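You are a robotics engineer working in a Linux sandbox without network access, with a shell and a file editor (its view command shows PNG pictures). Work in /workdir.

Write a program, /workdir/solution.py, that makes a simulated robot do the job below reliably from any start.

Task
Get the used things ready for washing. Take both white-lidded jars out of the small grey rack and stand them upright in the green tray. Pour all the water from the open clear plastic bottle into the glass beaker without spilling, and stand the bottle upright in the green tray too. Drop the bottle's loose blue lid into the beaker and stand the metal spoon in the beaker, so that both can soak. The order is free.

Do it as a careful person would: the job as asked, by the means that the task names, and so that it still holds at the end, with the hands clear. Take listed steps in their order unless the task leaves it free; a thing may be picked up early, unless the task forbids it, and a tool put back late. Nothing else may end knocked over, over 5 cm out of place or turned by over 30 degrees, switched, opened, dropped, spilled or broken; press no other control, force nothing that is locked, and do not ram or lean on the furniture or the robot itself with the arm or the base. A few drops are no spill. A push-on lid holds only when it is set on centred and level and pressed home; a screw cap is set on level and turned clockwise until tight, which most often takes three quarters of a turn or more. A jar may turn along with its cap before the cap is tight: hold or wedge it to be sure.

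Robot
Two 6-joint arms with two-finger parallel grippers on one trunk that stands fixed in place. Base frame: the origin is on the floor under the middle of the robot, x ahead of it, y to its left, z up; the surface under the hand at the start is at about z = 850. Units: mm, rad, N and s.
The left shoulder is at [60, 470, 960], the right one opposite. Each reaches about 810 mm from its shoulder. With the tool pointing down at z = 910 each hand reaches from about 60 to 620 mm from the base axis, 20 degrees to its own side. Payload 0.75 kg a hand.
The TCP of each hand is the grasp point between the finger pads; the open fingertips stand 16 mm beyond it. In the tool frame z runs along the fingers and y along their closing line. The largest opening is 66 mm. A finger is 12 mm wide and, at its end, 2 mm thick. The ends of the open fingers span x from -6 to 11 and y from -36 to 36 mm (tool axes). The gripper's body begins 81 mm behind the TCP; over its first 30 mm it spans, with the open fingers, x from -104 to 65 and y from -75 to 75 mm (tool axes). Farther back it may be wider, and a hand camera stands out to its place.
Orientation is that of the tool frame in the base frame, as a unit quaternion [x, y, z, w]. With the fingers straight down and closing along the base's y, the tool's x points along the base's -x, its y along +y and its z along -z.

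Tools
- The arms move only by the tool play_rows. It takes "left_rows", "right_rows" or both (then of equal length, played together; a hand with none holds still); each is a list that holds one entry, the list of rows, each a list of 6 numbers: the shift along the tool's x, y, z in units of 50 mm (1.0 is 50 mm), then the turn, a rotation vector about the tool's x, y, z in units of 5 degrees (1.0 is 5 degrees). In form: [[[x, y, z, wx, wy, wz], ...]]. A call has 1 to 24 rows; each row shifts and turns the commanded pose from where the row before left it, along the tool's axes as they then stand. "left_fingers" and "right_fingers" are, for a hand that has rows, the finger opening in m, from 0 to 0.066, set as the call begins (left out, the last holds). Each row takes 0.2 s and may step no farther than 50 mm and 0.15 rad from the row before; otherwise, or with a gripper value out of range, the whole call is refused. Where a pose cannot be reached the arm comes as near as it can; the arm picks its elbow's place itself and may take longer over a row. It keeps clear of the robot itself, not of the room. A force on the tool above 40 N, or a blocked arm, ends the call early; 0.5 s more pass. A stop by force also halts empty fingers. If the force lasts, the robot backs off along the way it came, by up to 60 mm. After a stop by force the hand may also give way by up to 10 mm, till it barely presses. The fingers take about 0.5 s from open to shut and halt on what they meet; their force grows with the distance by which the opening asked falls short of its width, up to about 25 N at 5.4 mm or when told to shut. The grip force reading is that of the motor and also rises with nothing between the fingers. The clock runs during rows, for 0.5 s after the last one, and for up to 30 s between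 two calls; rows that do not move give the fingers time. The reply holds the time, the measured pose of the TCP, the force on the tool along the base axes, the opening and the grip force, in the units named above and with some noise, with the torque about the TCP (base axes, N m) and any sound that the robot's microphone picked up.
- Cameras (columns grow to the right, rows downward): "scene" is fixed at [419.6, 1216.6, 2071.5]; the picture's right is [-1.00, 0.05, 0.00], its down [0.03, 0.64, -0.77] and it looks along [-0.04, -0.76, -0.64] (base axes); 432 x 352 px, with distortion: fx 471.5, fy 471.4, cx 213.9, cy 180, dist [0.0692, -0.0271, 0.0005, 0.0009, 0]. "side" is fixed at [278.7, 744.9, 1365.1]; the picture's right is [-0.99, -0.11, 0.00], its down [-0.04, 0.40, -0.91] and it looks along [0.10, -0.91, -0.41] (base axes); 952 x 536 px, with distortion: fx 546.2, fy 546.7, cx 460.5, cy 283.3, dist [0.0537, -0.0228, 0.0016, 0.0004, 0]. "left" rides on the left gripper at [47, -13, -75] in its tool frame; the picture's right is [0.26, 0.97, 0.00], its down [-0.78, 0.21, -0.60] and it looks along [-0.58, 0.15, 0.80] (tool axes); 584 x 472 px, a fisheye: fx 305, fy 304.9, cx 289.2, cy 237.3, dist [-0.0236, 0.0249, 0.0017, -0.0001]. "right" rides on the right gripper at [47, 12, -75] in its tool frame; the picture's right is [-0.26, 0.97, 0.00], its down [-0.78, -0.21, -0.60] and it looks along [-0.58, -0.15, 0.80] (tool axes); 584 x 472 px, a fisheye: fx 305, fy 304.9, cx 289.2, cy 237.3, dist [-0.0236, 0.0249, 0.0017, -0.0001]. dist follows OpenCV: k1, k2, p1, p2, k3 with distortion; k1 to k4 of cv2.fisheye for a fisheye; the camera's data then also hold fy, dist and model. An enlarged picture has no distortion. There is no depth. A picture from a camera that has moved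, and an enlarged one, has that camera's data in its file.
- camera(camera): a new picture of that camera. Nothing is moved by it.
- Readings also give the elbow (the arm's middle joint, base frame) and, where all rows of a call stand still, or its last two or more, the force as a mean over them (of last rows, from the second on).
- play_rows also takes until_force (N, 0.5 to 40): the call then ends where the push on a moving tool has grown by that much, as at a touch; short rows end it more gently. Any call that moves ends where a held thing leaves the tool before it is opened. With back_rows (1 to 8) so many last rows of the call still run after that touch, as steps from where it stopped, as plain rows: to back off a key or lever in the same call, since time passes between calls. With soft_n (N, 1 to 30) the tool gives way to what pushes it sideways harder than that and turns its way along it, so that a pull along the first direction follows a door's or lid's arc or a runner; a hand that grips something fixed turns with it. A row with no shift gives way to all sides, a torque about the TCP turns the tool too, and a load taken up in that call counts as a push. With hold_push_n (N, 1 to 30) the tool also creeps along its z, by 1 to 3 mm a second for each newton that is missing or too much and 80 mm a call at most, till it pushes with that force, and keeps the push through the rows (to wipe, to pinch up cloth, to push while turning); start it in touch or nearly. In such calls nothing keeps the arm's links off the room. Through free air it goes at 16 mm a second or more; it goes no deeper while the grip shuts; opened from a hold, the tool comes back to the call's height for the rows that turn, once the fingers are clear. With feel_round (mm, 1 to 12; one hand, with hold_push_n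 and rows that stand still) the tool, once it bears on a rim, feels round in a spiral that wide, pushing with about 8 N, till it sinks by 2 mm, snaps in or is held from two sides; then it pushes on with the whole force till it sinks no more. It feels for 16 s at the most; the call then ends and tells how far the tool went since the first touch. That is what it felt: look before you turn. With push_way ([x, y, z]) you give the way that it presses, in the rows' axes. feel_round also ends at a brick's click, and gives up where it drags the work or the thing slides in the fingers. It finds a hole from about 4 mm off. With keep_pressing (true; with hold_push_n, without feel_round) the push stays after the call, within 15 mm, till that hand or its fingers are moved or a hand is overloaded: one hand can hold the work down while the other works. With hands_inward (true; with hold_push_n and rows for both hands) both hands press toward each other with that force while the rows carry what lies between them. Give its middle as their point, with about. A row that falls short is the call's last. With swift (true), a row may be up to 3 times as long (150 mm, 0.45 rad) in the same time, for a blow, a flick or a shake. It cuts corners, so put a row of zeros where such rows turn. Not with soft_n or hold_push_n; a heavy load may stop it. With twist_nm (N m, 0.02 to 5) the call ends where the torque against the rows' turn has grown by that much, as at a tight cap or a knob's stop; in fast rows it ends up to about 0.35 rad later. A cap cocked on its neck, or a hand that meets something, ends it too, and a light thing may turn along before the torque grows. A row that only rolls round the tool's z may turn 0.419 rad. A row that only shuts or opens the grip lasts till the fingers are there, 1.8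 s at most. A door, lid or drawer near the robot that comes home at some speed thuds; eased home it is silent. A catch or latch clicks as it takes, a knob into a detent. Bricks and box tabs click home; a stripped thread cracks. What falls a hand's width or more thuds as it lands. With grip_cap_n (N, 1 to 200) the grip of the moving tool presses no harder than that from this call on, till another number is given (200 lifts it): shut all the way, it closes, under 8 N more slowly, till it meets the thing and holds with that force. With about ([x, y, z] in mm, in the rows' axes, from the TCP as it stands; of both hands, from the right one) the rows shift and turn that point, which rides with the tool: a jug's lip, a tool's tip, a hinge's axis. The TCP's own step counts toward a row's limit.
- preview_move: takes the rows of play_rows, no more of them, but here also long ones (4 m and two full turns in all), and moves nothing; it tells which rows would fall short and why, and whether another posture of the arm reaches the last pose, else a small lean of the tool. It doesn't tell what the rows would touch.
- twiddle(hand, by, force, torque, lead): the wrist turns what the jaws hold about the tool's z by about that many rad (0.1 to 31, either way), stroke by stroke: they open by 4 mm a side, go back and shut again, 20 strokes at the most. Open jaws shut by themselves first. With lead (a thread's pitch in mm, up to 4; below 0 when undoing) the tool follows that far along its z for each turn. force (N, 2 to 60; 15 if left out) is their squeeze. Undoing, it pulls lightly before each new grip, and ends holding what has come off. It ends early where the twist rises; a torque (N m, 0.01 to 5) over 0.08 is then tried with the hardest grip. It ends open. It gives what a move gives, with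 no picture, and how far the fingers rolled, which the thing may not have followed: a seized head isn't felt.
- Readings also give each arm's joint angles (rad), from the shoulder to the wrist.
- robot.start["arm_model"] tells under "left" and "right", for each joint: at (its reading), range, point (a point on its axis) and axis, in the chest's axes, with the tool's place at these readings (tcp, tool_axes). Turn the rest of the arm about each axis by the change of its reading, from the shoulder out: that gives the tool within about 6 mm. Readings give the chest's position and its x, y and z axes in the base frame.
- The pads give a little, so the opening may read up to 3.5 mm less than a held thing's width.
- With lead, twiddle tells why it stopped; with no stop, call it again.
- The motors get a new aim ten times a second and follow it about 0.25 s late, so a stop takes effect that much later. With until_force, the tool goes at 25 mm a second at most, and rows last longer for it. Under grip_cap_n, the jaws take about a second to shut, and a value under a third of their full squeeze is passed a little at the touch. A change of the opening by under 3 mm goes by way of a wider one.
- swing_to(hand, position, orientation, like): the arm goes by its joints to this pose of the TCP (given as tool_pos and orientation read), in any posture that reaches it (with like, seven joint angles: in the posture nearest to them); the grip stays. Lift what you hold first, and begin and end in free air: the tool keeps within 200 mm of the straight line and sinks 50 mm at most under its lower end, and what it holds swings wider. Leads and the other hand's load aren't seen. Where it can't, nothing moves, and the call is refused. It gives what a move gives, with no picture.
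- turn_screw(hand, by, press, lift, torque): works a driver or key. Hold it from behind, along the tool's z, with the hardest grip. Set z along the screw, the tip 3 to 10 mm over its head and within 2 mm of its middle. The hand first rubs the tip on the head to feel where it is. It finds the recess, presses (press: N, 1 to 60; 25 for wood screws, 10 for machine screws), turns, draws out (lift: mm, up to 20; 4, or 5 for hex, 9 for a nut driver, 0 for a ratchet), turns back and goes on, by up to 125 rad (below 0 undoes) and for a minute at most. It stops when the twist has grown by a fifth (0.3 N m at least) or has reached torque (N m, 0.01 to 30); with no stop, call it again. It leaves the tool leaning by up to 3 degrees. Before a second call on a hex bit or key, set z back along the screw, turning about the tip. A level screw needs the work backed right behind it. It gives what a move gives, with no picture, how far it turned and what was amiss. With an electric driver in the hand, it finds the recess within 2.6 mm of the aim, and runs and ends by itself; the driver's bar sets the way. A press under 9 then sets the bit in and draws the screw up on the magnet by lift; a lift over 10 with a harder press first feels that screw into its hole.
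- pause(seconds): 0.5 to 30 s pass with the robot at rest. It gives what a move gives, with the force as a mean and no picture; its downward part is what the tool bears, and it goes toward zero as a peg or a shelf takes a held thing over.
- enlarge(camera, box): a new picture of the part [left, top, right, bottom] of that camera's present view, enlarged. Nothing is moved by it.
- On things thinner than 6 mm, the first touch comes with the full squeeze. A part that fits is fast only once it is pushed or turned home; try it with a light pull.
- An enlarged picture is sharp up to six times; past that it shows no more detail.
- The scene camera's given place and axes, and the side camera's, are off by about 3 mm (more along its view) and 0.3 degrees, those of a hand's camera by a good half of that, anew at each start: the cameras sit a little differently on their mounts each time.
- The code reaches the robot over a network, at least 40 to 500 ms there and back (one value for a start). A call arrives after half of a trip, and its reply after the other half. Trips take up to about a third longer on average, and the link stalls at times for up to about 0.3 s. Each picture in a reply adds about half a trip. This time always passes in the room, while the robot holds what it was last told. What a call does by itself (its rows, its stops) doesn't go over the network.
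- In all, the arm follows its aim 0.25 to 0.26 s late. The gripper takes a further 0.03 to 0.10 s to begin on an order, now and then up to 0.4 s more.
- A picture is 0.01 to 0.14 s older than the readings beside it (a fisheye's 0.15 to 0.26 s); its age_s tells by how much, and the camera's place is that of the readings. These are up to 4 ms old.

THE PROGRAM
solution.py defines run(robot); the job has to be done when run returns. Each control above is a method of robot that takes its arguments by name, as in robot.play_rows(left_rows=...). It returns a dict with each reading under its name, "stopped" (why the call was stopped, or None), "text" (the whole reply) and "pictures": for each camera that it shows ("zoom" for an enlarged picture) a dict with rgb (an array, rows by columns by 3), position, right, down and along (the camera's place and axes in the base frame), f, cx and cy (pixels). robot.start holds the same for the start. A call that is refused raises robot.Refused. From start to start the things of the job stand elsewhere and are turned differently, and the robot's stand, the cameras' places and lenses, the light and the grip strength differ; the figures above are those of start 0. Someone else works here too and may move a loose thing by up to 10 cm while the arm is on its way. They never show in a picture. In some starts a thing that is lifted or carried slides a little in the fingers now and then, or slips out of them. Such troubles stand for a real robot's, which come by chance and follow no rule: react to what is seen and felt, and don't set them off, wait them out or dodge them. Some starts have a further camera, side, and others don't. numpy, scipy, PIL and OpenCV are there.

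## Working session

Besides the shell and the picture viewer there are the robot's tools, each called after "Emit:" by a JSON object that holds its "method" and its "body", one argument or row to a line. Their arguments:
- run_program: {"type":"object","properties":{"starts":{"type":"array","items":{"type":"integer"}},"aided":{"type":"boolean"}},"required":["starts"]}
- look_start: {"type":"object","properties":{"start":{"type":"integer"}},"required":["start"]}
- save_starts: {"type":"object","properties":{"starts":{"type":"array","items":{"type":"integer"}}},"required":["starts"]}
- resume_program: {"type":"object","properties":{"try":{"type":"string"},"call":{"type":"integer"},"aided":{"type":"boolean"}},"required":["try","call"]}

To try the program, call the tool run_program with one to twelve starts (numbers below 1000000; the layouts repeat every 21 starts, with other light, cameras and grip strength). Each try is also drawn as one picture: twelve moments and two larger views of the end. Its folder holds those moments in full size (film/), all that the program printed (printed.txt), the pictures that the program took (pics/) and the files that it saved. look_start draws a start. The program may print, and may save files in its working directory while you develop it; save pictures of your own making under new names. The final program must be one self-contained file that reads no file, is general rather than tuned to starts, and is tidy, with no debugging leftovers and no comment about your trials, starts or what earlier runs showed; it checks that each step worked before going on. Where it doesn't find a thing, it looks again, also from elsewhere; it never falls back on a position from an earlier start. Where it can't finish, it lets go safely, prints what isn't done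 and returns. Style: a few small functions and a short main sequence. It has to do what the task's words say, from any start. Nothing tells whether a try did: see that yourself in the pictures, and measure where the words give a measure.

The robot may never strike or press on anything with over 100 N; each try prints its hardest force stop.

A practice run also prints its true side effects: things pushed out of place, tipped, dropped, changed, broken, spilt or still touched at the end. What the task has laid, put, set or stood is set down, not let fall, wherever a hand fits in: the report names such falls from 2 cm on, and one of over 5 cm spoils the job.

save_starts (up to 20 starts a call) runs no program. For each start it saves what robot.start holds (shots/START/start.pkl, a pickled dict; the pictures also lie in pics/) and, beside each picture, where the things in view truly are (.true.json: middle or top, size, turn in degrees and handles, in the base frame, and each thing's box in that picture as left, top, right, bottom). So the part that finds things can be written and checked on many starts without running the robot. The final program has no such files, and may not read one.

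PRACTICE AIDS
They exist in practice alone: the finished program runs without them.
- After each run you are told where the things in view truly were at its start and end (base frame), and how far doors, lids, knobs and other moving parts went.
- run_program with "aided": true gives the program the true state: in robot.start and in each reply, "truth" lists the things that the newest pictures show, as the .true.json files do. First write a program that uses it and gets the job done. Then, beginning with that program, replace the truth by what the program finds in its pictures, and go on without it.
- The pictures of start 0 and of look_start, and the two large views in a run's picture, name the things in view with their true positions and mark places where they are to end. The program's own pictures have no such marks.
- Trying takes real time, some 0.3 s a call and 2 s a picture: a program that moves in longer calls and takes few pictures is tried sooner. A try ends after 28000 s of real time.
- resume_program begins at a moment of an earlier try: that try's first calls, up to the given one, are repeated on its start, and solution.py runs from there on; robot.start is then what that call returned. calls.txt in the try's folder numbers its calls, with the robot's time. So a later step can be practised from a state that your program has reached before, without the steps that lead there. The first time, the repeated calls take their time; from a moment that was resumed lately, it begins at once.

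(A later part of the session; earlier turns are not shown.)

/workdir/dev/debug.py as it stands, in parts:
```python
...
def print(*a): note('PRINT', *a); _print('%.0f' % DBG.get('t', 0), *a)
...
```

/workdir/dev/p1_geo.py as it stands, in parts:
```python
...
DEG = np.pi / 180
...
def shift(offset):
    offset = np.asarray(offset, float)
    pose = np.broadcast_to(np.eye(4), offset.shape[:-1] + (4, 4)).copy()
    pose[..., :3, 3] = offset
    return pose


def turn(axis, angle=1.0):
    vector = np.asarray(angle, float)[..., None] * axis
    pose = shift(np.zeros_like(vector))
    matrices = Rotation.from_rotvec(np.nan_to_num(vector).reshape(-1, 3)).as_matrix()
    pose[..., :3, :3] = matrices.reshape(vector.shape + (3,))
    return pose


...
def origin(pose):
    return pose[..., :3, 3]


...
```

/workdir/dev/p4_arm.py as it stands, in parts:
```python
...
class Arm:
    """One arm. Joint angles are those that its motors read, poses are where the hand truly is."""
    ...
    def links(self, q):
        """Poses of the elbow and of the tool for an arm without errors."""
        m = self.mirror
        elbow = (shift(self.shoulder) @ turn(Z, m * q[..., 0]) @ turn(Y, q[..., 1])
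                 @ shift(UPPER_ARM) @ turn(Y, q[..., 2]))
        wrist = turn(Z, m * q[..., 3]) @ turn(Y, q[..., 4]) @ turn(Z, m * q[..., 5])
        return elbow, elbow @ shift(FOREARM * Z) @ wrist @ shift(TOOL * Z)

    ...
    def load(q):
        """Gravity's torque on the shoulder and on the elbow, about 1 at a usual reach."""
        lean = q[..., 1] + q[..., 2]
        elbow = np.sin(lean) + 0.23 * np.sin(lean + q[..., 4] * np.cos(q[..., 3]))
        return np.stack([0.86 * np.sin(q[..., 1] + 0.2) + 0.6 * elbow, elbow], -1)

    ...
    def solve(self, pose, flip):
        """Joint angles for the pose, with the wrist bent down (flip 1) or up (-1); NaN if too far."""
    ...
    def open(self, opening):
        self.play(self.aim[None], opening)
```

View /workdir/dev/out.png

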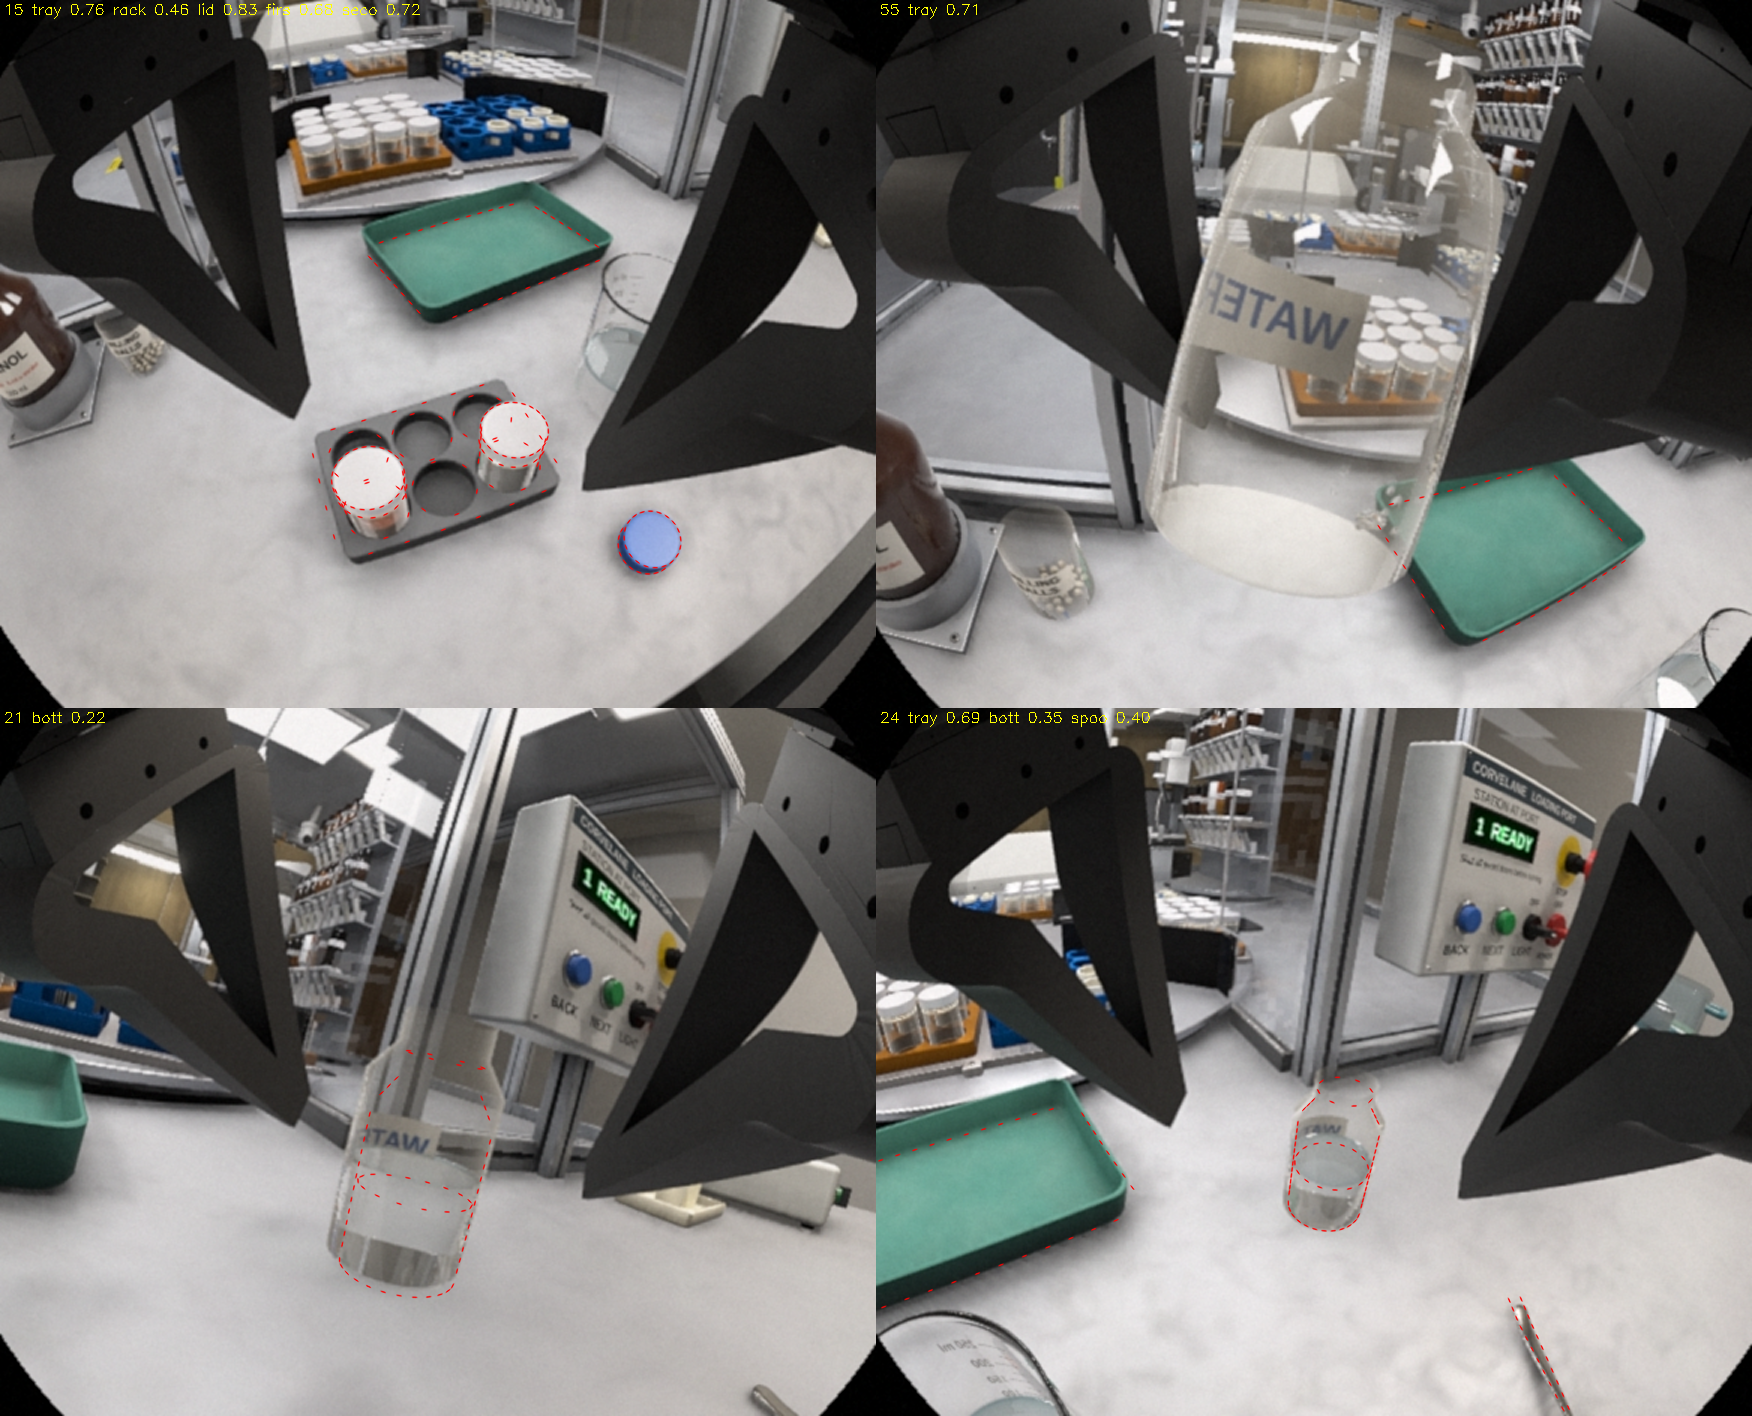

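```bash
cd /workdir/dev && awk '$1>150 && $1<290' /workdir/runs/011_start19/trace.txt | grep -v errors | sed -e 's/ q \[.*//' -e 's/  */ /g' | cut -c1-150 | head -60; sed -n 1,8p /workdir/runs/011_start19/trace.txt
```

```text
150.7 TRUE moved call 57 rinse water bottle [627. -41. 938.] -> [627. -38. 901.] tilt 1
150.7 stand bottle call 57 at [626.3 -46.4 892. ] miss [0.9 1.8 5.6] rot 0.5 w 48.6 F [4.2, 3.3, 7.8]
158.2 look right call 64 [570.5 -88.2 946.1] held None
159.6 see tray 0.74 d175 lat 1.5 dep 1.9 
159.6 see bottle 0.46 d197 lat 3.3 dep 7.0 
159.6 plan first jar right cost 4.3 pitch 52 h 46 flip 1
159.6 plan first jar right cost 4.3 pitch 52 h 46 flip 1
166.5 look right call 67 [271.2 49.7 967.8] held None
167.9 see tray 0.63 d469 lat 1.5 dep 6.2 
167.9 see rack 0.53 d297 lat 1.0 dep -2.8 
167.9 see beaker 0.48 d271 lat 1.4 dep 7.0 
167.9 see lid 0.82 d200 lat 0.5 dep 1.1 
167.9 see first jar 0.09 d188 lat 4.4 dep -16.2 
167.9 see bottle 0.32 d467 lat 3.6 dep -9.0 
167.9 see spoon 0.59 d327 lat 1.6 dep 20.9 
167.9 seek first jar 0.15 d173 lat 44.9 dep -31.7 [279. 70.8 852. ]
172.6 look right call 70 [ 244.9 -8.2 1062.8] held None
173.9 see rack 0.50 d417 lat 1.3 dep -6.0 
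173.9 see beaker 0.67 d337 lat 0.7 dep -2.7 
173.9 see lid 0.88 d332 lat 0.9 dep 5.5 
173.9 see first jar 0.10 d314 lat 11.9 dep -6.1 
173.9 see second jar 0.64 d375 lat 2.7 dep -13.6 
173.9 see spoon 0.71 d336 lat 0.8 dep 2.9 
173.9 seek first jar 0.29 d329 lat 90.1 dep 8.3 [370.8 -30.7 852. ]
186.3 seek first jar 0.76 d1167 [327.4 49.4 852. ]
201.9 reach first jar call 80 at [327.1 50.7 896. ] miss [-0. -0.2 1.9] rot 0.3 w 60.4 F [-1.0, -0.2, 4.9]
203.4 grasp first jar call 81 at [327.1 50.7 896. ] miss [-0.1 -0.5 -1. ] rot 0.2 w 0.0 F [-5.8, -14.9, 0.7]
209.0 PRINT Trouble: the fingers missed the first jar
209.0 trouble
224.9 seek first jar 0.78 d1167 [327.6 49.4 852. ]
224.9 plan first jar right cost 4.6 pitch 52 h 46 flip 1
224.9 plan first jar right cost 4.6 pitch 52 h 46 flip 1
239.1 look right call 98 [270.2 51.3 964.2] held None
240.4 see tray 0.62 d453 lat 0.3 dep -10.1 
240.4 see rack 0.59 d299 lat 0.4 dep -0.1 
240.4 see beaker 0.46 d263 lat 1.3 dep 0.6 
240.4 see lid 0.87 d200 lat 0.8 dep 3.0 
240.4 see first jar 0.13 d185 lat 7.8 dep -17.0 
240.4 see bottle 0.34 d473 lat 2.9 dep -2.8 
240.4 see spoon 0.58 d313 lat 0.9 dep 7.9 
240.4 seek first jar 0.18 d216 lat 43.3 dep 13.9 [337.6 4.8 852. ]
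245.1 look right call 101 [ 244.6 -6.6 1064.3] held None
246.4 see rack 0.48 d419 lat 0.7 dep -4.1 
246.4 see beaker 0.63 d339 lat 0.6 dep -2.4 
246.4 see lid 0.87 d332 lat 0.5 dep 4.5 
246.4 see first jar 0.08 d324 lat 11.9 dep 2.7 
246.4 see second jar 0.62 d380 lat 2.0 dep -8.8 
246.4 see spoon 0.75 d332 lat 1.4 dep -3.4 
246.4 seek first jar 0.26 d330 lat 89.2 dep 8.5 [370. -30.4 852. ]
259.0 seek first jar 0.76 d1168 [327.6 49.6 852. ]
274.9 reach first jar call 111 at [327.3 50.9 896. ] miss [-2.1 1.9 1.5] rot 0.2 w 60.8 F [-0.9, 0.9, 4.9]
278.1 grasp first jar call 113 at [327.3 50.9 896. ] miss [ 0.2 -0.1 -3.3] rot 0.2 w 0.0 F [-1.8, -0.5, 2.2]
282.9 PRINT Trouble: the fingers missed the first jar
282.9 trouble
 17.7   seek tray 0.82 d1101  [606.5 -61.2 852. ]
 17.7   seek rack 0.57 d1237  [418.9 180.  852. ]
 17.7   seek beaker 0.75 d1119  [386.9 -26.3 852. ]
 17.7   seek lid 0.84 d1186  [319.7  80.  852. ]
 17.7   seek first jar 0.77 d1168  [327.6  49.6 852. ]
 17.7   seek second jar 0.68 d1214  [399.8 141.7 852. ]
 17.7   seek bottle 0.57 d1024  [ 570.4 -230.7  852. ]
 17.7   seek spoon 0.64 d1061  [ 329.9 -164.1  852. ]
```

```bash
cd /workdir/dev && python3 - <<'EOF'
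import pickle,numpy as np
np.set_printoptions(suppress=True,linewidth=200,precision=2)
L=pickle.load(open('/workdir/runs/011_start13/log.pkl','rb'))
for i,(n,k,r) in enumerate(L['calls']):
    if 82<=i+1<=103 and 't' in r: print(i+1,n,[a for a in k],r['t'],'R',np.array(r['right_tool_pos']),np.array(r['right_joint angles']),r['right_contact_force'],'L',np.array(r['left_tool_pos']),(r['stopped'] or '')[:30], k.get('position'),k.get('like'))
EOF
awk '$1>140 && $1<200' /workdir/runs/011_start13/trace.txt | grep -v -e errors -e ' see ' | sed -e 's/ q \[.*//' -e 's/  */ /g' | cut -c1-150; awk '$1>300' /workdir/runs/011_start13/trace.txt | sed -e 's/ q \[.*//' -e 's/  */ /g' | cut -c1-150; grep errors /workdir/runs/011_start13/trace.txt | sed 's/  */ /g' | head -22
```

```text
82 play_rows ['right_rows'] 163.5 R [ 609.3 -209.4 1063.5] [ 0.43  0.27  0.    1.59  0.2   0.12 -0.53] [-16.7, -5.1, -2.6] L [  73.5  816.  1144.7]  None None
83 pause ['seconds'] 164.6 R [ 609.5 -209.4 1063.8] [ 0.43  0.27  0.    1.59  0.2   0.12 -0.53] [-15.6, -4.3, -2.5] L [  73.5  816.  1144.7]  None None
85 play_rows ['right_rows'] 168.9 R [ 307.7 -492.3  899.6] [-0.73 -0.22  0.    3.01 -1.16 -0.95  0.7 ] [4.8, 1.1, 7.8] L [  73.5  816.  1144.7]  None None
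86 play_rows ['right_rows'] 169.8 R [ 307.2 -492.3  899.1] [-0.74 -0.22  0.    3.01 -1.16 -0.96  0.7 ] [5.3, 2.0, 7.8] L [  73.5  816.  1144.7]  None None
87 play_rows ['left_rows', 'left_fingers'] 170.8 R [ 306.6 -492.5  898.5] [-0.74 -0.22  0.    3.01 -1.16 -0.96  0.7 ] [5.6, 0.3, 6.2] L [  73.5  816.  1144.7]  None None
88 play_rows ['right_rows', 'right_fingers'] 171.6 R [ 306.5 -492.4  898.4] [-0.74 -0.22  0.    3.01 -1.16 -0.96  0.7 ] [5.6, 2.0, 5.8] L [  73.5  816.  1144.7]  None None
89 play_rows ['right_rows'] 172.4 R [ 306.3 -492.3  898.3] [-0.74 -0.22  0.    3.01 -1.16 -0.96  0.7 ] [4.7, 1.4, 5.6] L [  73.5  816.  1144.7]  None None
90 play_rows ['right_rows'] 173.4 R [ 306.2 -492.2  898.3] [-0.74 -0.22  0.    3.01 -1.16 -0.96  0.7 ] [4.0, 1.7, 5.1] L [  73.5  816.  1144.7]  None None
91 play_rows ['right_rows'] 174.2 R [ 306.1 -492.1  898.2] [-0.74 -0.22  0.    3.01 -1.16 -0.96  0.7 ] [3.8, 1.8, 4.8] L [  73.5  816.  1144.7]  None None
92 swing_to ['hand', 'position', 'orientation', 'like'] 176.7 R [ 341.2 -512.8  886.5] [-0.17 -0.34  0.    2.81 -0.25 -0.13  0.87] [1.0, 2.2, 8.3] L [  73.5  816.  1144.7] stopped (right hand): the forc [-15.996041621653028, -321.55496146731605, 1608.1317055491752] [-1.9066875414043039, -0.005482533627801335, 0.0, -0.0663301439433941, 0.6862151746422601, 5.014380014435789, -0.14549625111669395]
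99 play_rows ['left_rows', 'left_fingers'] 180.7 R [ 340.5 -513.2  886. ] [-0.18 -0.34  0.    2.81 -0.25 -0.13  0.87] [-0.3, 3.4, 7.8] L [  73.5  816.  1144.7]  None None
100 play_rows ['right_rows', 'right_fingers'] 181.6 R [ 340.3 -513.3  885.8] [-0.18 -0.34  0.    2.81 -0.25 -0.13  0.87] [-1.2, 3.1, 8.1] L [  73.5  816.  1144.7]  None None
101 play_rows ['right_rows'] 182.7 R [ 348.2 -513.3  882.8] [-0.16 -0.29  0.    2.8  -0.09 -0.16  0.72] [10.8, -1.4, -4.8] L [  73.6  816.  1144.7] stopped in row 3 (right hand): None None
102 play_rows ['right_rows'] 186.8 R [ 338.8 -548.9 1086.4] [-0.28 -0.9   0.    2.69 -0.15 -0.    0.75] [-3.0, 0.9, -7.8] L [  73.6  816.  1144.6]  None None
103 play_rows ['right_rows'] 190.6 R [ 534.  -641.1 1079.3] [-0.54  0.04  0.    1.72  0.8   0.73 -0.29] [-13.2, 8.1, -5.6] L [  73.5  816.  1144.6]  None None
140.8 in hand bottle call 65 [ 1.3 0.2 -3.7] tilt off -1 w 48.7 z 1124.0
143.6 look right call 68 [604.8 -61.2 939.9] held bottle
144.8 seek tray 0.73 d1240 lat 3.9 dep 2.2 [611.2 -10.9 850. ]
148.9 TRUE moved call 73 rinse water bottle [601. -67. 939.] -> [603. -71. 901.] tilt 0
148.9 stand bottle call 73 at [607.8 -65. 897.3] miss [-1.2 0.7 4.2] rot 0.5 w 48.7 F [2.6, 2.9, 6.7]
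155.3 look right call 80 [ 565.2 -137.6 929. ] held None
156.4 seek bottle 0.26 d284 lat 43.8 dep 101.4 [610. 50.4 852. ]
163.5 look right call 84 [ 616.9 -201.6 1059.3] held None
169.8 PRINT Trouble: it found no way there; nothing moved
169.8 trouble
176.7 STOP call 92 swing_to stopped (right hand): the force on the tool passed its limit at 40 N (the readings are from after the stop); the commanded
176.7 seek bottle 0.48 d1265 [607.1 -71.5 852. ]
176.7 plan first jar left cost 4.2 pitch 40 h 46 flip 1
176.7 PRINT Trouble: row 2 steps farther than a row can; nothing moved
176.7 trouble
182.7 STOP call 101 play_rows stopped in row 3 (right hand): the force on the tool passed its limit at 40 N (the readings are from after the stop); th
182.7 plan first jar left cost 4.2 pitch 40 h 46 flip 1
300.7 look left call 175 [ 327. 119.3 1061.9] held lid
301.9 see rack 0.79 d315 lat 0.9 dep -3.4 
301.9 see beaker 0.55 d342 lat 2.4 dep -5.8 
301.9 errors [-0.6 -1. 0.6 1.2 0.7 -0.5 0.3 0.1 0.5 0.1] [ 7.3 -1.3 0.6 0.6 1.1 -1.8]
305.3 look left call 178 [ 427.1 -14.2 1009.1] held lid
306.4 see tray 0.77 d326 lat 2.1 dep 4.6 
306.4 see beaker 0.55 d221 lat 0.3 dep -0.4 
306.4 see first jar 0.63 d333 lat 1.6 dep -9.4 
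306.4 see second jar 0.75 d285 lat 0.7 dep -5.1 
306.4 errors [-0.6 -1. 0.6 1.2 0.7 -0.5 0.3 0.1 0.5 0.1] [ 7.3 -1.3 0.5 0.6 1.2 -1.8]
306.4 seek beaker 0.28 d1146 lat 64.4 dep -32.4 [369.3 11.3 850. ]
309.9 drop lid call 181 at [428. -14.2 966.3] miss [ 2.1 -0.4 -0.7] rot 0.4 w 37.2 F [2.6, -5.8, 7.2]
317.9 look left call 189 [ 365.6 55.8 1090.5] held None
319.0 see tray 0.77 d442 lat 1.3 dep 4.6 
319.0 see rack 0.75 d329 lat 0.5 dep -4.8 
319.0 see beaker 0.63 d349 lat 2.4 dep 3.8 
319.0 see second jar 0.52 d394 lat 1.7 dep -9.8 
319.0 see bottle 0.49 d448 lat 0.9 dep -2.6 
319.0 errors [-0.6 -1.1 0.6 1.2 0.6 -0.6 0.3 0.2 0.4 0.2] [ 7.2 -1.7 0.3 0.4 1.4 -1.8]
319.0 lid 0.4878337949167853
319.0 PRINT Trouble: there is no way to take the spoon
319.0 trouble
321.7 PRINT Trouble: there is no way to take the spoon
321.7 trouble
323.4 PRINT Trouble: there is no way to take the spoon
323.4 trouble
325.2 PRINT Trouble: there is no way to take the spoon
325.2 trouble
326.9 PRINT Not done: stand the spoon in the beaker
337.5 seek bottle 0.46 d1264 lat 2.8 dep 2.1 [608. -72. 854.]
337.5 seek first jar 0.69 d1226 lat 2.3 dep 1.7 [645.5 54.7 854. ]
337.5 seek second jar 0.75 d1208 lat 1.5 dep 1.1 [576.9 24.2 854. ]
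 48.0 errors [-0.6 -0.2 -0.1 0.6 0.1 -2.4 -0.1 -0. 0.4 0.2] [ 2.9 -2.2 0.7 -0. -0.1 -0.1]
 53.4 errors [-0.6 -0. 0. 0.2 0.1 -2.4 -0.1 0. 0.4 0.4] [ 2.3 -0.4 1.8 0.1 -0. -0.1]
 59.9 errors [-0.1 -0.3 0. -0.9 0.7 -2.1 -0.2 0.2 0.6 1.1] [ 2.7 3.9 1.4 -0.4 0.1 0.1]
 73.3 errors [ 0.1 -0.1 0.2 -0.7 0.6 -1.6 -0.2 0.2 0.9 0.8] [ 5.7 2.9 2.3 -0.3 0.1 -0.1]
 80.4 errors [ 0.2 0.1 0.3 -0.5 0.5 -1.4 -0.2 0.2 0.9 0.7] [ 6.8 2.1 3.1 -0.2 -0.1 0.1]
 87.5 errors [ 0.2 0. 0.2 -0.6 0.5 -1.4 -0.2 0.2 0.9 0.7] [ 7.1 2. 3.4 -0.2 -0. -0.2]
 94.3 errors [ 0.3 0.1 0.3 -0.5 0.5 -1.3 -0.2 0.2 0.8 0.7] [ 7.4 1.7 4.1 -0.2 -0.1 -0.3]
109.4 errors [ 0.4 -0. 0.4 -0.4 0.4 -1.1 -0.2 0.1 0.5 0.6] [ 9. 0.6 4.5 -0.2 0. -0.5]
118.8 errors [ 0.5 0.1 0.4 -0.4 0.7 -1.1 -0.3 -0.2 0.5 0.7] [10. 0.9 2. 0.4 -0.7 -2. ]
134.3 errors [ 0.6 -0.3 0.3 -0.4 0.9 -1. -0.1 -0.2 0.4 0.8] [10.3 2.5 2.1 0.4 -1.4 -2.2]
144.8 errors [ 0.6 -0.3 0.3 -0.4 0.9 -1. -0.1 -0.2 0.4 0.8] [10.3 2.5 2.1 0.4 -1.4 -2.2]
156.4 errors [ 0.7 -0.3 0.2 -0.4 1. -1.1 -0. -0.1 0.5 0.8] [11.1 2.7 1.9 0.7 -2.2 -1.9]
164.6 errors [ 0.7 -0.3 0.2 -0.4 1. -1.1 -0. -0.1 0.5 0.8] [11.1 2.7 1.9 0.7 -2.2 -1.9]
202.4 errors [-0.6 0.1 0.1 0.6 0.4 -0.7 0. 0. -0.2 0.4] [ 3.1 1.7 0.8 -0.1 0.1 -0.1]
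208.4 errors [-0.6 -0.1 -0.3 1.1 1. -0.7 -0.1 -0.1 0. 0.8] [ 5. 4. 1. -0.3 0.5 -0.4]
215.5 errors [-0.5 -0.2 -0.2 1.1 1.1 -0.6 -0.1 -0. -0.1 0.8] [ 6.7 3. 0.3 0.4 0.4 -1.3]
228.5 errors [-0.6 -0.2 -0.2 1.1 1. -0.7 -0. 0.1 -0.2 0.8] [ 6.7 2.4 0.7 0.5 0.7 -1.7]
234.4 errors [-0.6 -0.8 -0.1 1.1 1.2 -0.6 -0.1 0.1 0.6 0.7] [ 6.8 0.1 0.2 0.8 1. -1.4]
245.8 errors [-0.8 -0.9 -0.2 1.1 1.2 -0.7 -0.2 0. 1.2 0.7] [ 5.3 -1.5 0.8 0.9 0.7 -1.7]
251.9 errors [-0.9 -0.6 0.1 1.2 1. -0.7 -0.1 -0. 0.7 0.4] [ 5.2 -1.1 0.7 0.5 0.3 -2. ]
265.3 errors [-0.8 -0.7 0.2 1.2 1. -0.7 -0. 0. 0.6 0.3] [ 5.9 -1.4 -0. 0.4 0.4 -2.3]
270.5 errors [-0.7 -0.8 0.5 1.2 0.8 -0.5 0.1 -0. 0.6 0.2] [ 6.5 -1.6 1. 0.5 0.7 -2. ]
```

```bash
cd /workdir/dev && cat > cmd.py <<'EOF'
# cmd.py RUN arm from to : commanded poses row by row, as joint angles
import sys,pickle,numpy as np
from tv import *
np.set_printoptions(precision=2)
L=pickle.load(open(f'/workdir/runs/{sys.argv[1]}/log.pkl','rb')); name=sys.argv[2]; a,b=map(int,sys.argv[3:5])
class R: start=L['start']
arm=Arm(R,name); P=arm.links(arm.joints)[1]
for i,(n,k,r) in enumerate(L['calls']):
    if n=='swing_to' and k['hand']==name: P=shift(k['position'])@turn(Rotation.from_quat(k['orientation']).as_rotvec())
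    if n=='play_rows' and name+'_rows' in k:
        for j,row in enumerate(k[name+'_rows'][0]):
            P=P@shift(np.array(row[:3])*50)@turn(np.array(row[3:])*5*DEG)
            if a<=i+1<=b and j%int(sys.argv[5])==0: print('   ',origin(P).round(),arm.solve(P,1),arm.solve(P,-1)[3:])
        if a<=i+1<=b: print(i+1,'cmd',origin(P).round(),arm.solve(P,1),'read',r[name+'_tool_pos'],np.delete(r[name+'_joint angles'],2),r['text'].split('\n')[0][:150])
        if r['stopped']: P=arm.links(np.delete(r[name+'_joint angles'],2))[1]
print(arm.limits)
EOF
python3 cmd.py 011_start13 right 77 86 2
```

```text
    [598. -74. 914.] [ 0.48  0.75  1.39  1.85  0.55 -2.09] [-1.3  -0.55  1.06]
    [590. -91. 937.] [ 0.46  0.66  1.48  1.88  0.57 -2.14] [-1.26 -0.57  1.  ]
    [ 578. -112.  949.] [ 0.44  0.58  1.58  1.9   0.6  -2.18] [-1.24 -0.6   0.96]
    [ 565. -133.  956.] [ 0.4   0.51  1.68  1.9   0.63 -2.21] [-1.24 -0.63  0.93]
    [ 559. -143.  960.] [ 0.39  0.48  1.72  1.9   0.65 -2.22] [-1.24 -0.65  0.92]
77 cmd [ 559. -143.  960.] [ 0.39  0.48  1.72  1.9   0.65 -2.22] read [557.7, -143.0, 931.9] [ 0.39  0.53  1.72 -1.25 -0.64  0.93] t: 154.5
    [ 559. -143.  960.] [ 0.39  0.48  1.72  1.9   0.65 -2.22] [-1.24 -0.65  0.92]
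78 cmd [ 559. -143.  960.] [ 0.39  0.48  1.72  1.9   0.65 -2.22] read [557.6, -143.2, 932.0] [ 0.39  0.53  1.72 -1.25 -0.64  0.93] t: 155.3
    [ 549. -147.  960.] [ 0.39  0.45  1.77  1.9   0.65 -2.22] [-1.24 -0.65  0.92]
    [ 500. -167.  960.] [ 0.39  0.3   1.98  1.9   0.65 -2.22] [-1.24 -0.65  0.92]
    [ 441. -191.  954.] [ 0.39  0.15  2.2   1.9   0.65 -2.22] [-1.24 -0.65  0.92]
    [ 449. -203.  965.] [ 0.41  0.09  2.22  1.98  0.53 -2.29] [-1.16 -0.53  0.85]
    [ 490. -215.  968.] [ 0.43  0.12  2.13  2.11  0.32 -2.42] [-1.03 -0.32  0.72]
    [ 524. -232.  984.] [ 0.45  0.13  2.02  2.26  0.07 -2.57] [-0.88 -0.07  0.57]
    [ 541. -247. 1001.] [ 0.48  0.13  1.9  -0.7   0.21  0.4 ] [ 2.44 -0.21 -2.74]
    [ 538. -254. 1013.] [ 0.51  0.14  1.77 -0.53  0.48  0.23] [ 2.62 -0.48 -2.91]
    [ 518. -249. 1023.] [ 0.54  0.14  1.65 -0.35  0.76  0.06] [ 2.79 -0.76 -3.08]
    [ 485. -234. 1035.] [ 0.57  0.15  1.54 -0.19  1.02 -0.1 ] [ 2.96 -1.02  3.04]
    [ 450. -217. 1051.] [ 0.59  0.15  1.44 -0.05  1.24 -0.23] [ 3.09 -1.24  2.91]
    [ 414. -202. 1070.] [ 0.62  0.15  1.36  0.07  1.44 -0.35] [-3.07 -1.44  2.79]
81 cmd [ 402. -194. 1079.] [ 0.62  0.17  1.31  0.12  1.51 -0.4 ] read [526.4, -239.4, 981.6] [ 0.45  0.13  2.01 -1.01 -0.02  0.7 ] t: 160.6
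    [ 427. -176. 1080.] [ 0.62  0.26  1.18  0.12  1.51 -0.4 ] [-3.02 -1.51  2.74]
    [ 478. -139. 1075.] [ 0.62  0.46  0.9   0.12  1.51 -0.4 ] [-3.02 -1.51  2.74]
    [ 500. -123. 1070.] [ 0.62  0.56  0.76  0.12  1.51 -0.4 ] [-3.02 -1.51  2.74]
82 cmd [ 500. -123. 1070.] [ 0.62  0.56  0.76  0.12  1.51 -0.4 ] read [609.3, -209.4, 1063.5] [ 0.43  0.27  1.59  0.2   0.12 -0.53] t: 163.5
    [ 493. -128. 1082.] [ 0.62  0.51  0.8   0.12  1.51 -0.4 ] [-3.02 -1.51  2.74]
    [ 459. -152. 1131.] [ 0.62  0.33  0.94  0.12  1.51 -0.4 ] [-3.02 -1.51  2.74]
    [ 413. -186. 1179.] [ 0.62  0.1   1.1   0.12  1.51 -0.4 ] [-3.02 -1.51  2.74]
    [ 359. -225. 1214.] [ 0.62 -0.13  1.28  0.12  1.51 -0.4 ] [-3.02 -1.51  2.74]
    [ 363. -290. 1224.] [ 0.46 -0.2   1.3   0.14  1.6  -0.39] [-3.   -1.6   2.75]
    [ 358. -354. 1231.] [ 0.27 -0.25  1.3   0.16  1.7  -0.38] [-2.98 -1.7   2.76]
    [ 341. -413. 1238.] [ 0.09 -0.3   1.31  0.16  1.8  -0.37] [-2.98 -1.8   2.77]
    [ 312. -466. 1243.] [-0.1  -0.36  1.32  0.15  1.91 -0.36] [-2.99 -1.91  2.79]
    [ 273. -507. 1248.] [-0.29 -0.41  1.32  0.14  2.01 -0.32] [-3.01 -2.01  2.82]
    [ 227. -534. 1253.] [-0.48 -0.46  1.33  0.12  2.12 -0.28] [-3.02 -2.12  2.86]
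    [ 185. -543. 1256.] [-0.65 -0.51  1.33  0.11  2.23 -0.24] [-3.03 -2.23  2.9 ]
    [ 151. -545. 1256.] [-0.8  -0.53  1.34  0.09  2.33 -0.2 ] [-3.05 -2.33  2.95]
85 cmd [ 136. -543. 1257.] [-0.88 -0.54  1.34  0.09  2.38 -0.18] read [307.7, -492.3, 899.6] [-0.73 -0.22  3.01 -1.16 -0.95  0.7 ] t: 168.9
    [ 121. -538. 1258.] [-0.96 -0.55  1.35  0.08  2.43 -0.15] [-3.06 -2.43  2.99]
    [  97. -525. 1260.] [-1.1  -0.57  1.35  0.07  2.53 -0.11] [-3.07 -2.53  3.03]
    [  78. -508. 1264.] [-1.25 -0.59  1.36  0.05  2.62 -0.07] [-3.09 -2.62  3.07]
    [  67. -487. 1269.] [-1.4  -0.61  1.37  0.04  2.72 -0.03] [-3.1  -2.72  3.11]
    [  62. -464. 1275.] [-1.54 -0.63  1.38  0.03  2.81  0.  ] [-3.11 -2.81 -3.14]
    [  61. -516. 1283.] [-1.59 -0.46  1.29  0.02  2.82  0.02] [-3.12 -2.82 -3.12]
    [  60. -591. 1277.] [-1.59 -0.23  1.16  0.02  2.79  0.02] [-3.12 -2.79 -3.12]
    [  59. -651. 1260.] [-1.59 -0.05  1.07  0.02  2.76  0.02] [-3.12 -2.76 -3.12]
    [  59. -667. 1249.] [-1.59 -0.01  1.07  0.02  2.73  0.02] [-3.12 -2.73 -3.12]
86 cmd [  59. -667. 1249.] [-1.59 -0.01  1.07  0.02  2.73  0.02] read [307.2, -492.3, 899.1] [-0.74 -0.22  3.01 -1.16 -0.96  0.7 ] t: 169.8
[[-3.05 -1.82  0.03 -3.05 -1.83 -3.05]
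 [ 3.05  1.22  3.11  3.05  2.2   3.05]]
```

```bash
cd /workdir/dev && ls && wc -l p*.py debug.py && cat build.sh && cat p1_geo.py p2_view.py
```

```text
a.txt
after.py
ard.pkl
ard.py
ard2.py
arm0.py
b.txt
b0.txt
b5.txt
ba.py
ba0.pkl
ba0.png
ba5.pkl
ba5.png
build.sh
calib_body.py
calls.py
cmd.py
collect.py
debug.py
ed.py
errfit.py
ev.pkl
geo.py
held.py
kin.py
look1.py
looks.py
o1.png
old
out.png
p1_geo.py
p2_view.py
p3_things.py
p4_arm.py
p5_map.py
p6_moves.py
p7_job.py
pl.sh
r15.py
replay.py
replay0.py
sfit.py
shape_body.py
shapes.py
sheet.py
shots.py
sight.pkl
sight.py
spoons.pkl
t1.py
t2.py
t3.py
t4.py
t5.py
t6.py
t7.py
tr.sh
truth.py
tv.py
   80 p1_geo.py
  119 p2_view.py
  121 p3_things.py
  226 p4_arm.py
  146 p5_map.py
  129 p6_moves.py
  384 p7_job.py
   78 debug.py
 1283 total
#!/bin/sh
# build.sh debug [shots] | final
cd /workdir/dev
if [ "$1" = final ]; then cat p[0-9]_*.py | grep -v '^ *trace(' > ../solution.py
else cat p[0-9]_*.py debug.py > ../solution.py; echo "SHOTS = ${2:-0}" >> ../solution.py; fi
python3 -c "compile(open('/workdir/solution.py').read(),'s','exec')"; wc -l ../solution.py
"""Get the used things ready for washing.

The things are found by matching their outlines in the pictures. Each arm is calibrated against
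them with its hand camera, and every grasp, pour and set-down is chosen from many candidates by
reach and clearance. Units: mm and rad, in the base frame; poses are 4 x 4 matrices.
"""
from functools import partial
from itertools import combinations, product

import cv2
import numpy as np
from scipy.optimize import least_squares
from scipy.spatial.transform import Rotation

X, Y, Z = np.eye(3)
DEG = np.pi / 180
BENCH = 850.0
WORK_AREA = np.array([[235.0, -520.0], [690.0, 380.0]])


class Failed(Exception):
    """A step did not work."""


# ---------------------------------------------------------------------------------- geometry

def shift(offset):
    offset = np.asarray(offset, float)
    pose = np.broadcast_to(np.eye(4), offset.shape[:-1] + (4, 4)).copy()
    pose[..., :3, 3] = offset
    return pose


def turn(axis, angle=1.0):
    vector = np.asarray(angle, float)[..., None] * axis
    pose = shift(np.zeros_like(vector))
    matrices = Rotation.from_rotvec(np.nan_to_num(vector).reshape(-1, 3)).as_matrix()
    pose[..., :3, :3] = matrices.reshape(vector.shape + (3,))
    return pose


def inverse(pose):
    return np.linalg.inv(pose)


def origin(pose):
    return pose[..., :3, 3]


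def rotation_vector(pose):
    return Rotation.from_matrix(pose[..., :3, :3]).as_rotvec()


def placed(pose, points):
    """The points (n x 3) of a body that has this pose."""
    return points @ np.swapaxes(pose[..., :3, :3], -1, -2) + origin(pose)[..., None, :]


def length(vectors):
    return np.linalg.norm(vectors, axis=-1)


def bearing(vectors):
    return np.arctan2(vectors[..., 1], vectors[..., 0])


def wrap(angle):
    return (angle + np.pi) % (2 * np.pi) - np.pi


def grid(*ranges):
    """All combinations of the values, one in a row."""
    return np.stack(np.meshgrid(*ranges, indexing="ij"), -1).reshape(-1, len(ranges)).astype(float)


def attitude(heading, pitch, roll=0.0):
    """The hand points along the heading and down by the pitch; at roll 0 its camera is below."""
    return turn(Z, heading) @ turn(Y, np.pi / 2 + pitch) @ turn(Z, roll)


# ---------------------------------------------------------------------------------- pictures

def camera_frame(camera):
    frame = shift(camera["position"])
    frame[:3, :3] = np.array([camera["right"], camera["down"], camera["along"]]).T
    return frame


def to_pixels(camera, points):
    """Where points, given in the camera's own frame, lie in its picture."""
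    flat, depth = points[..., :2], points[..., 2]
    radius = np.hypot(flat[..., 0], flat[..., 1]) + 1e-6
    fisheye = camera.get("model") == "fisheye"
    spread = np.arctan2(radius, depth) if fisheye else radius / np.maximum(depth, 1e-3)
    if "dist" in camera:
        k = camera["dist"]
        spread = spread * np.polyval([*(k[3::-1] if fisheye else k[1::-1]), 1], spread * spread)
    return flat * (camera["f"] * spread / radius)[..., None] + [camera["cx"], camera["cy"]]


def sample(image, pixels):
    """The image's values at the pixels (m x n x 2), zero outside."""
    return cv2.remap(image, np.clip(pixels, -9, 9999).astype(np.float32), None, cv2.INTER_LINEAR)


def layers(rgb):
    """Colour, thin edges (cosine and sine of twice their direction) and a layer of ones."""
    smooth = np.log(cv2.GaussianBlur(rgb.astype(np.float32), (0, 0), 1.0) + 40)
    slope = cv2.Sobel(smooth, -1, 1, 0) + 1j * cv2.Sobel(smooth, -1, 0, 1)
    doubled = (slope ** 2).sum(2)
    energy = np.abs(doubled) + 1e-9
    across = np.sqrt(doubled / energy)
    across, here = np.dstack([across.real, across.imag]), np.dstack(np.indices(energy.shape)[::-1])
    crest = (energy >= sample(energy, here + across)) & (energy > sample(energy, here - across))
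    grain = np.percentile(energy[(smooth.mean(2) >= np.median(smooth.mean(2))) & (rgb.min(2) < 250)], 40)
    edges = crest * doubled / (energy + max(12 * grain, 0.004))
    return np.dstack([rgb, edges.real, edges.imag, np.ones(energy.shape)]).astype(np.float32)


class View:
    """A picture, the pose of its camera, and the edges in it."""

    def __init__(self, camera, stack):
        self.camera, self.frame = camera, camera_frame(camera)
        self.colour, self.edges, self.clear = (np.ascontiguousarray(part) for part in np.dsplit(stack, [3, 5]))

    def pixels(self, points):
        return to_pixels(self.camera, placed(inverse(self.frame), points))

    def away(self, pose):
        return length(origin(pose - self.frame))

    def hide(self, points):
        """Leave out the part of the picture that a body with these corners covers."""
        cv2.fillConvexPoly(self.clear, cv2.convexHull(self.pixels(points).clip(-2000, 2000).astype(np.int32)), 0)

    def facing(self, kind, poses):
        """The poses, but round things turn their x to the camera."""
        if kind.headings:
            return poses
        return poses @ turn(Z, bearing((origin(self.frame - poses)[..., None, :] @ poses[..., :3, :3])[..., 0, :]))

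    def shown(self, kind, poses):
        """Which share of a thing is in the clear part of the picture, at each pose."""
        return sample(self.clear, self.pixels(placed(poses, kind.hull)).reshape(-1, len(kind.hull), 2)).mean(1)

    def align(self, things, step, count):
        """Turn the camera so that the things fit best, all together."""
        spins = turn(grid(*[np.arange(-count, count + 1) * step] * 3))
        back = self.frame @ inverse(self.frame @ spins)
        scores = sum(self.match(thing.kind, back @ self.facing(thing.kind, thing.pose),
                                0.7 * step * self.away(thing.pose)) for thing in things)
        self.frame = self.frame @ spins[np.argmax(scores)]

    def match(self, kind, poses, blur):
        """How well the outline of such a thing fits the edges at each pose, from 0 to 1."""
        sigma = max(blur * self.camera["f"] / self.away(poses).mean(), 0.9)
        edges = cv2.GaussianBlur(self.edges, (0, 0), sigma) * (2.5 * sigma)
        points, ahead = kind.outline
        scores = []
        for part in np.array_split(inverse(self.frame) @ poses, len(poses) // 4000 + 1):
            pixels = to_pixels(self.camera, placed(part, points))
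            along = (to_pixels(self.camera, placed(part, ahead)) - pixels) @ [1, 1j]
            fit = -(sample(edges, pixels) @ [1, 1j] * along.conj() / (along + 1e-9)).real
            clear = sample(self.clear, pixels)
            score = (np.clip(fit, -0.5, 1) * clear).mean(1) / np.maximum(clear.mean(1), 0.75)
            if kind.tint:
                pixels = to_pixels(self.camera, placed(part, kind.skin))
                clear = sample(self.clear, pixels)
                tinted = (kind.tint(*np.moveaxis(sample(self.colour, pixels), -1, 0)) * clear).sum(1)
                score *= np.minimum(tinted / (0.6 * clear.sum(1) + 0.5), 1)
            scores.append(score)
        return np.concatenate(scores)


def scene_view(robot, points, detail):
    """The part of the scene camera's view that holds the points, put together from enlargements."""
    camera = robot.start["pictures"]["scene"]
    size = np.array(camera["rgb"].shape[1::-1])
    zoom = np.clip(length(points.mean(0) - camera["position"]) / camera["f"] / detail, 1, 6)
    pixels = to_pixels(camera, placed(inverse(camera_frame(camera)), points))
    tile = np.round(size / zoom)
    low = np.clip(pixels.min(0) - 4, 0, size - tile)
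    high = np.clip(pixels.max(0) + 4 - tile, low, size - tile)
    counts = np.ceil((high - low) / (0.92 * tile)).astype(int) + 1
    corners = grid(*[np.linspace(*span) for span in zip(low, high, counts)]).round()
    parts = [robot.enlarge(camera="scene", box=[int(v) for v in (*corner, *(corner + tile))])["pictures"]["zoom"]
             for corner in corners]
    scales = np.array([parts[0]["f"] / part["f"] for part in parts])
    centres = np.array([[part["cx"], part["cy"]] for part in parts]) * scales[:, None]
    places = centres.max(0) - centres
    width, height = (places.max(0) + size).astype(int)
    stack = np.zeros((height, width, 6), np.float32)
    for part, scale, (left, top) in zip(parts, scales, places):
        moved = cv2.warpAffine(layers(part["rgb"]), np.array([[scale, 0, left], [0, scale, top]]), (width, height))
        stack = np.where(moved[..., 5:] > 0.99, moved, stack)
    return View(dict(parts[0], cx=centres[:, 0].max(), cy=centres[:, 1].max()), stack)
```

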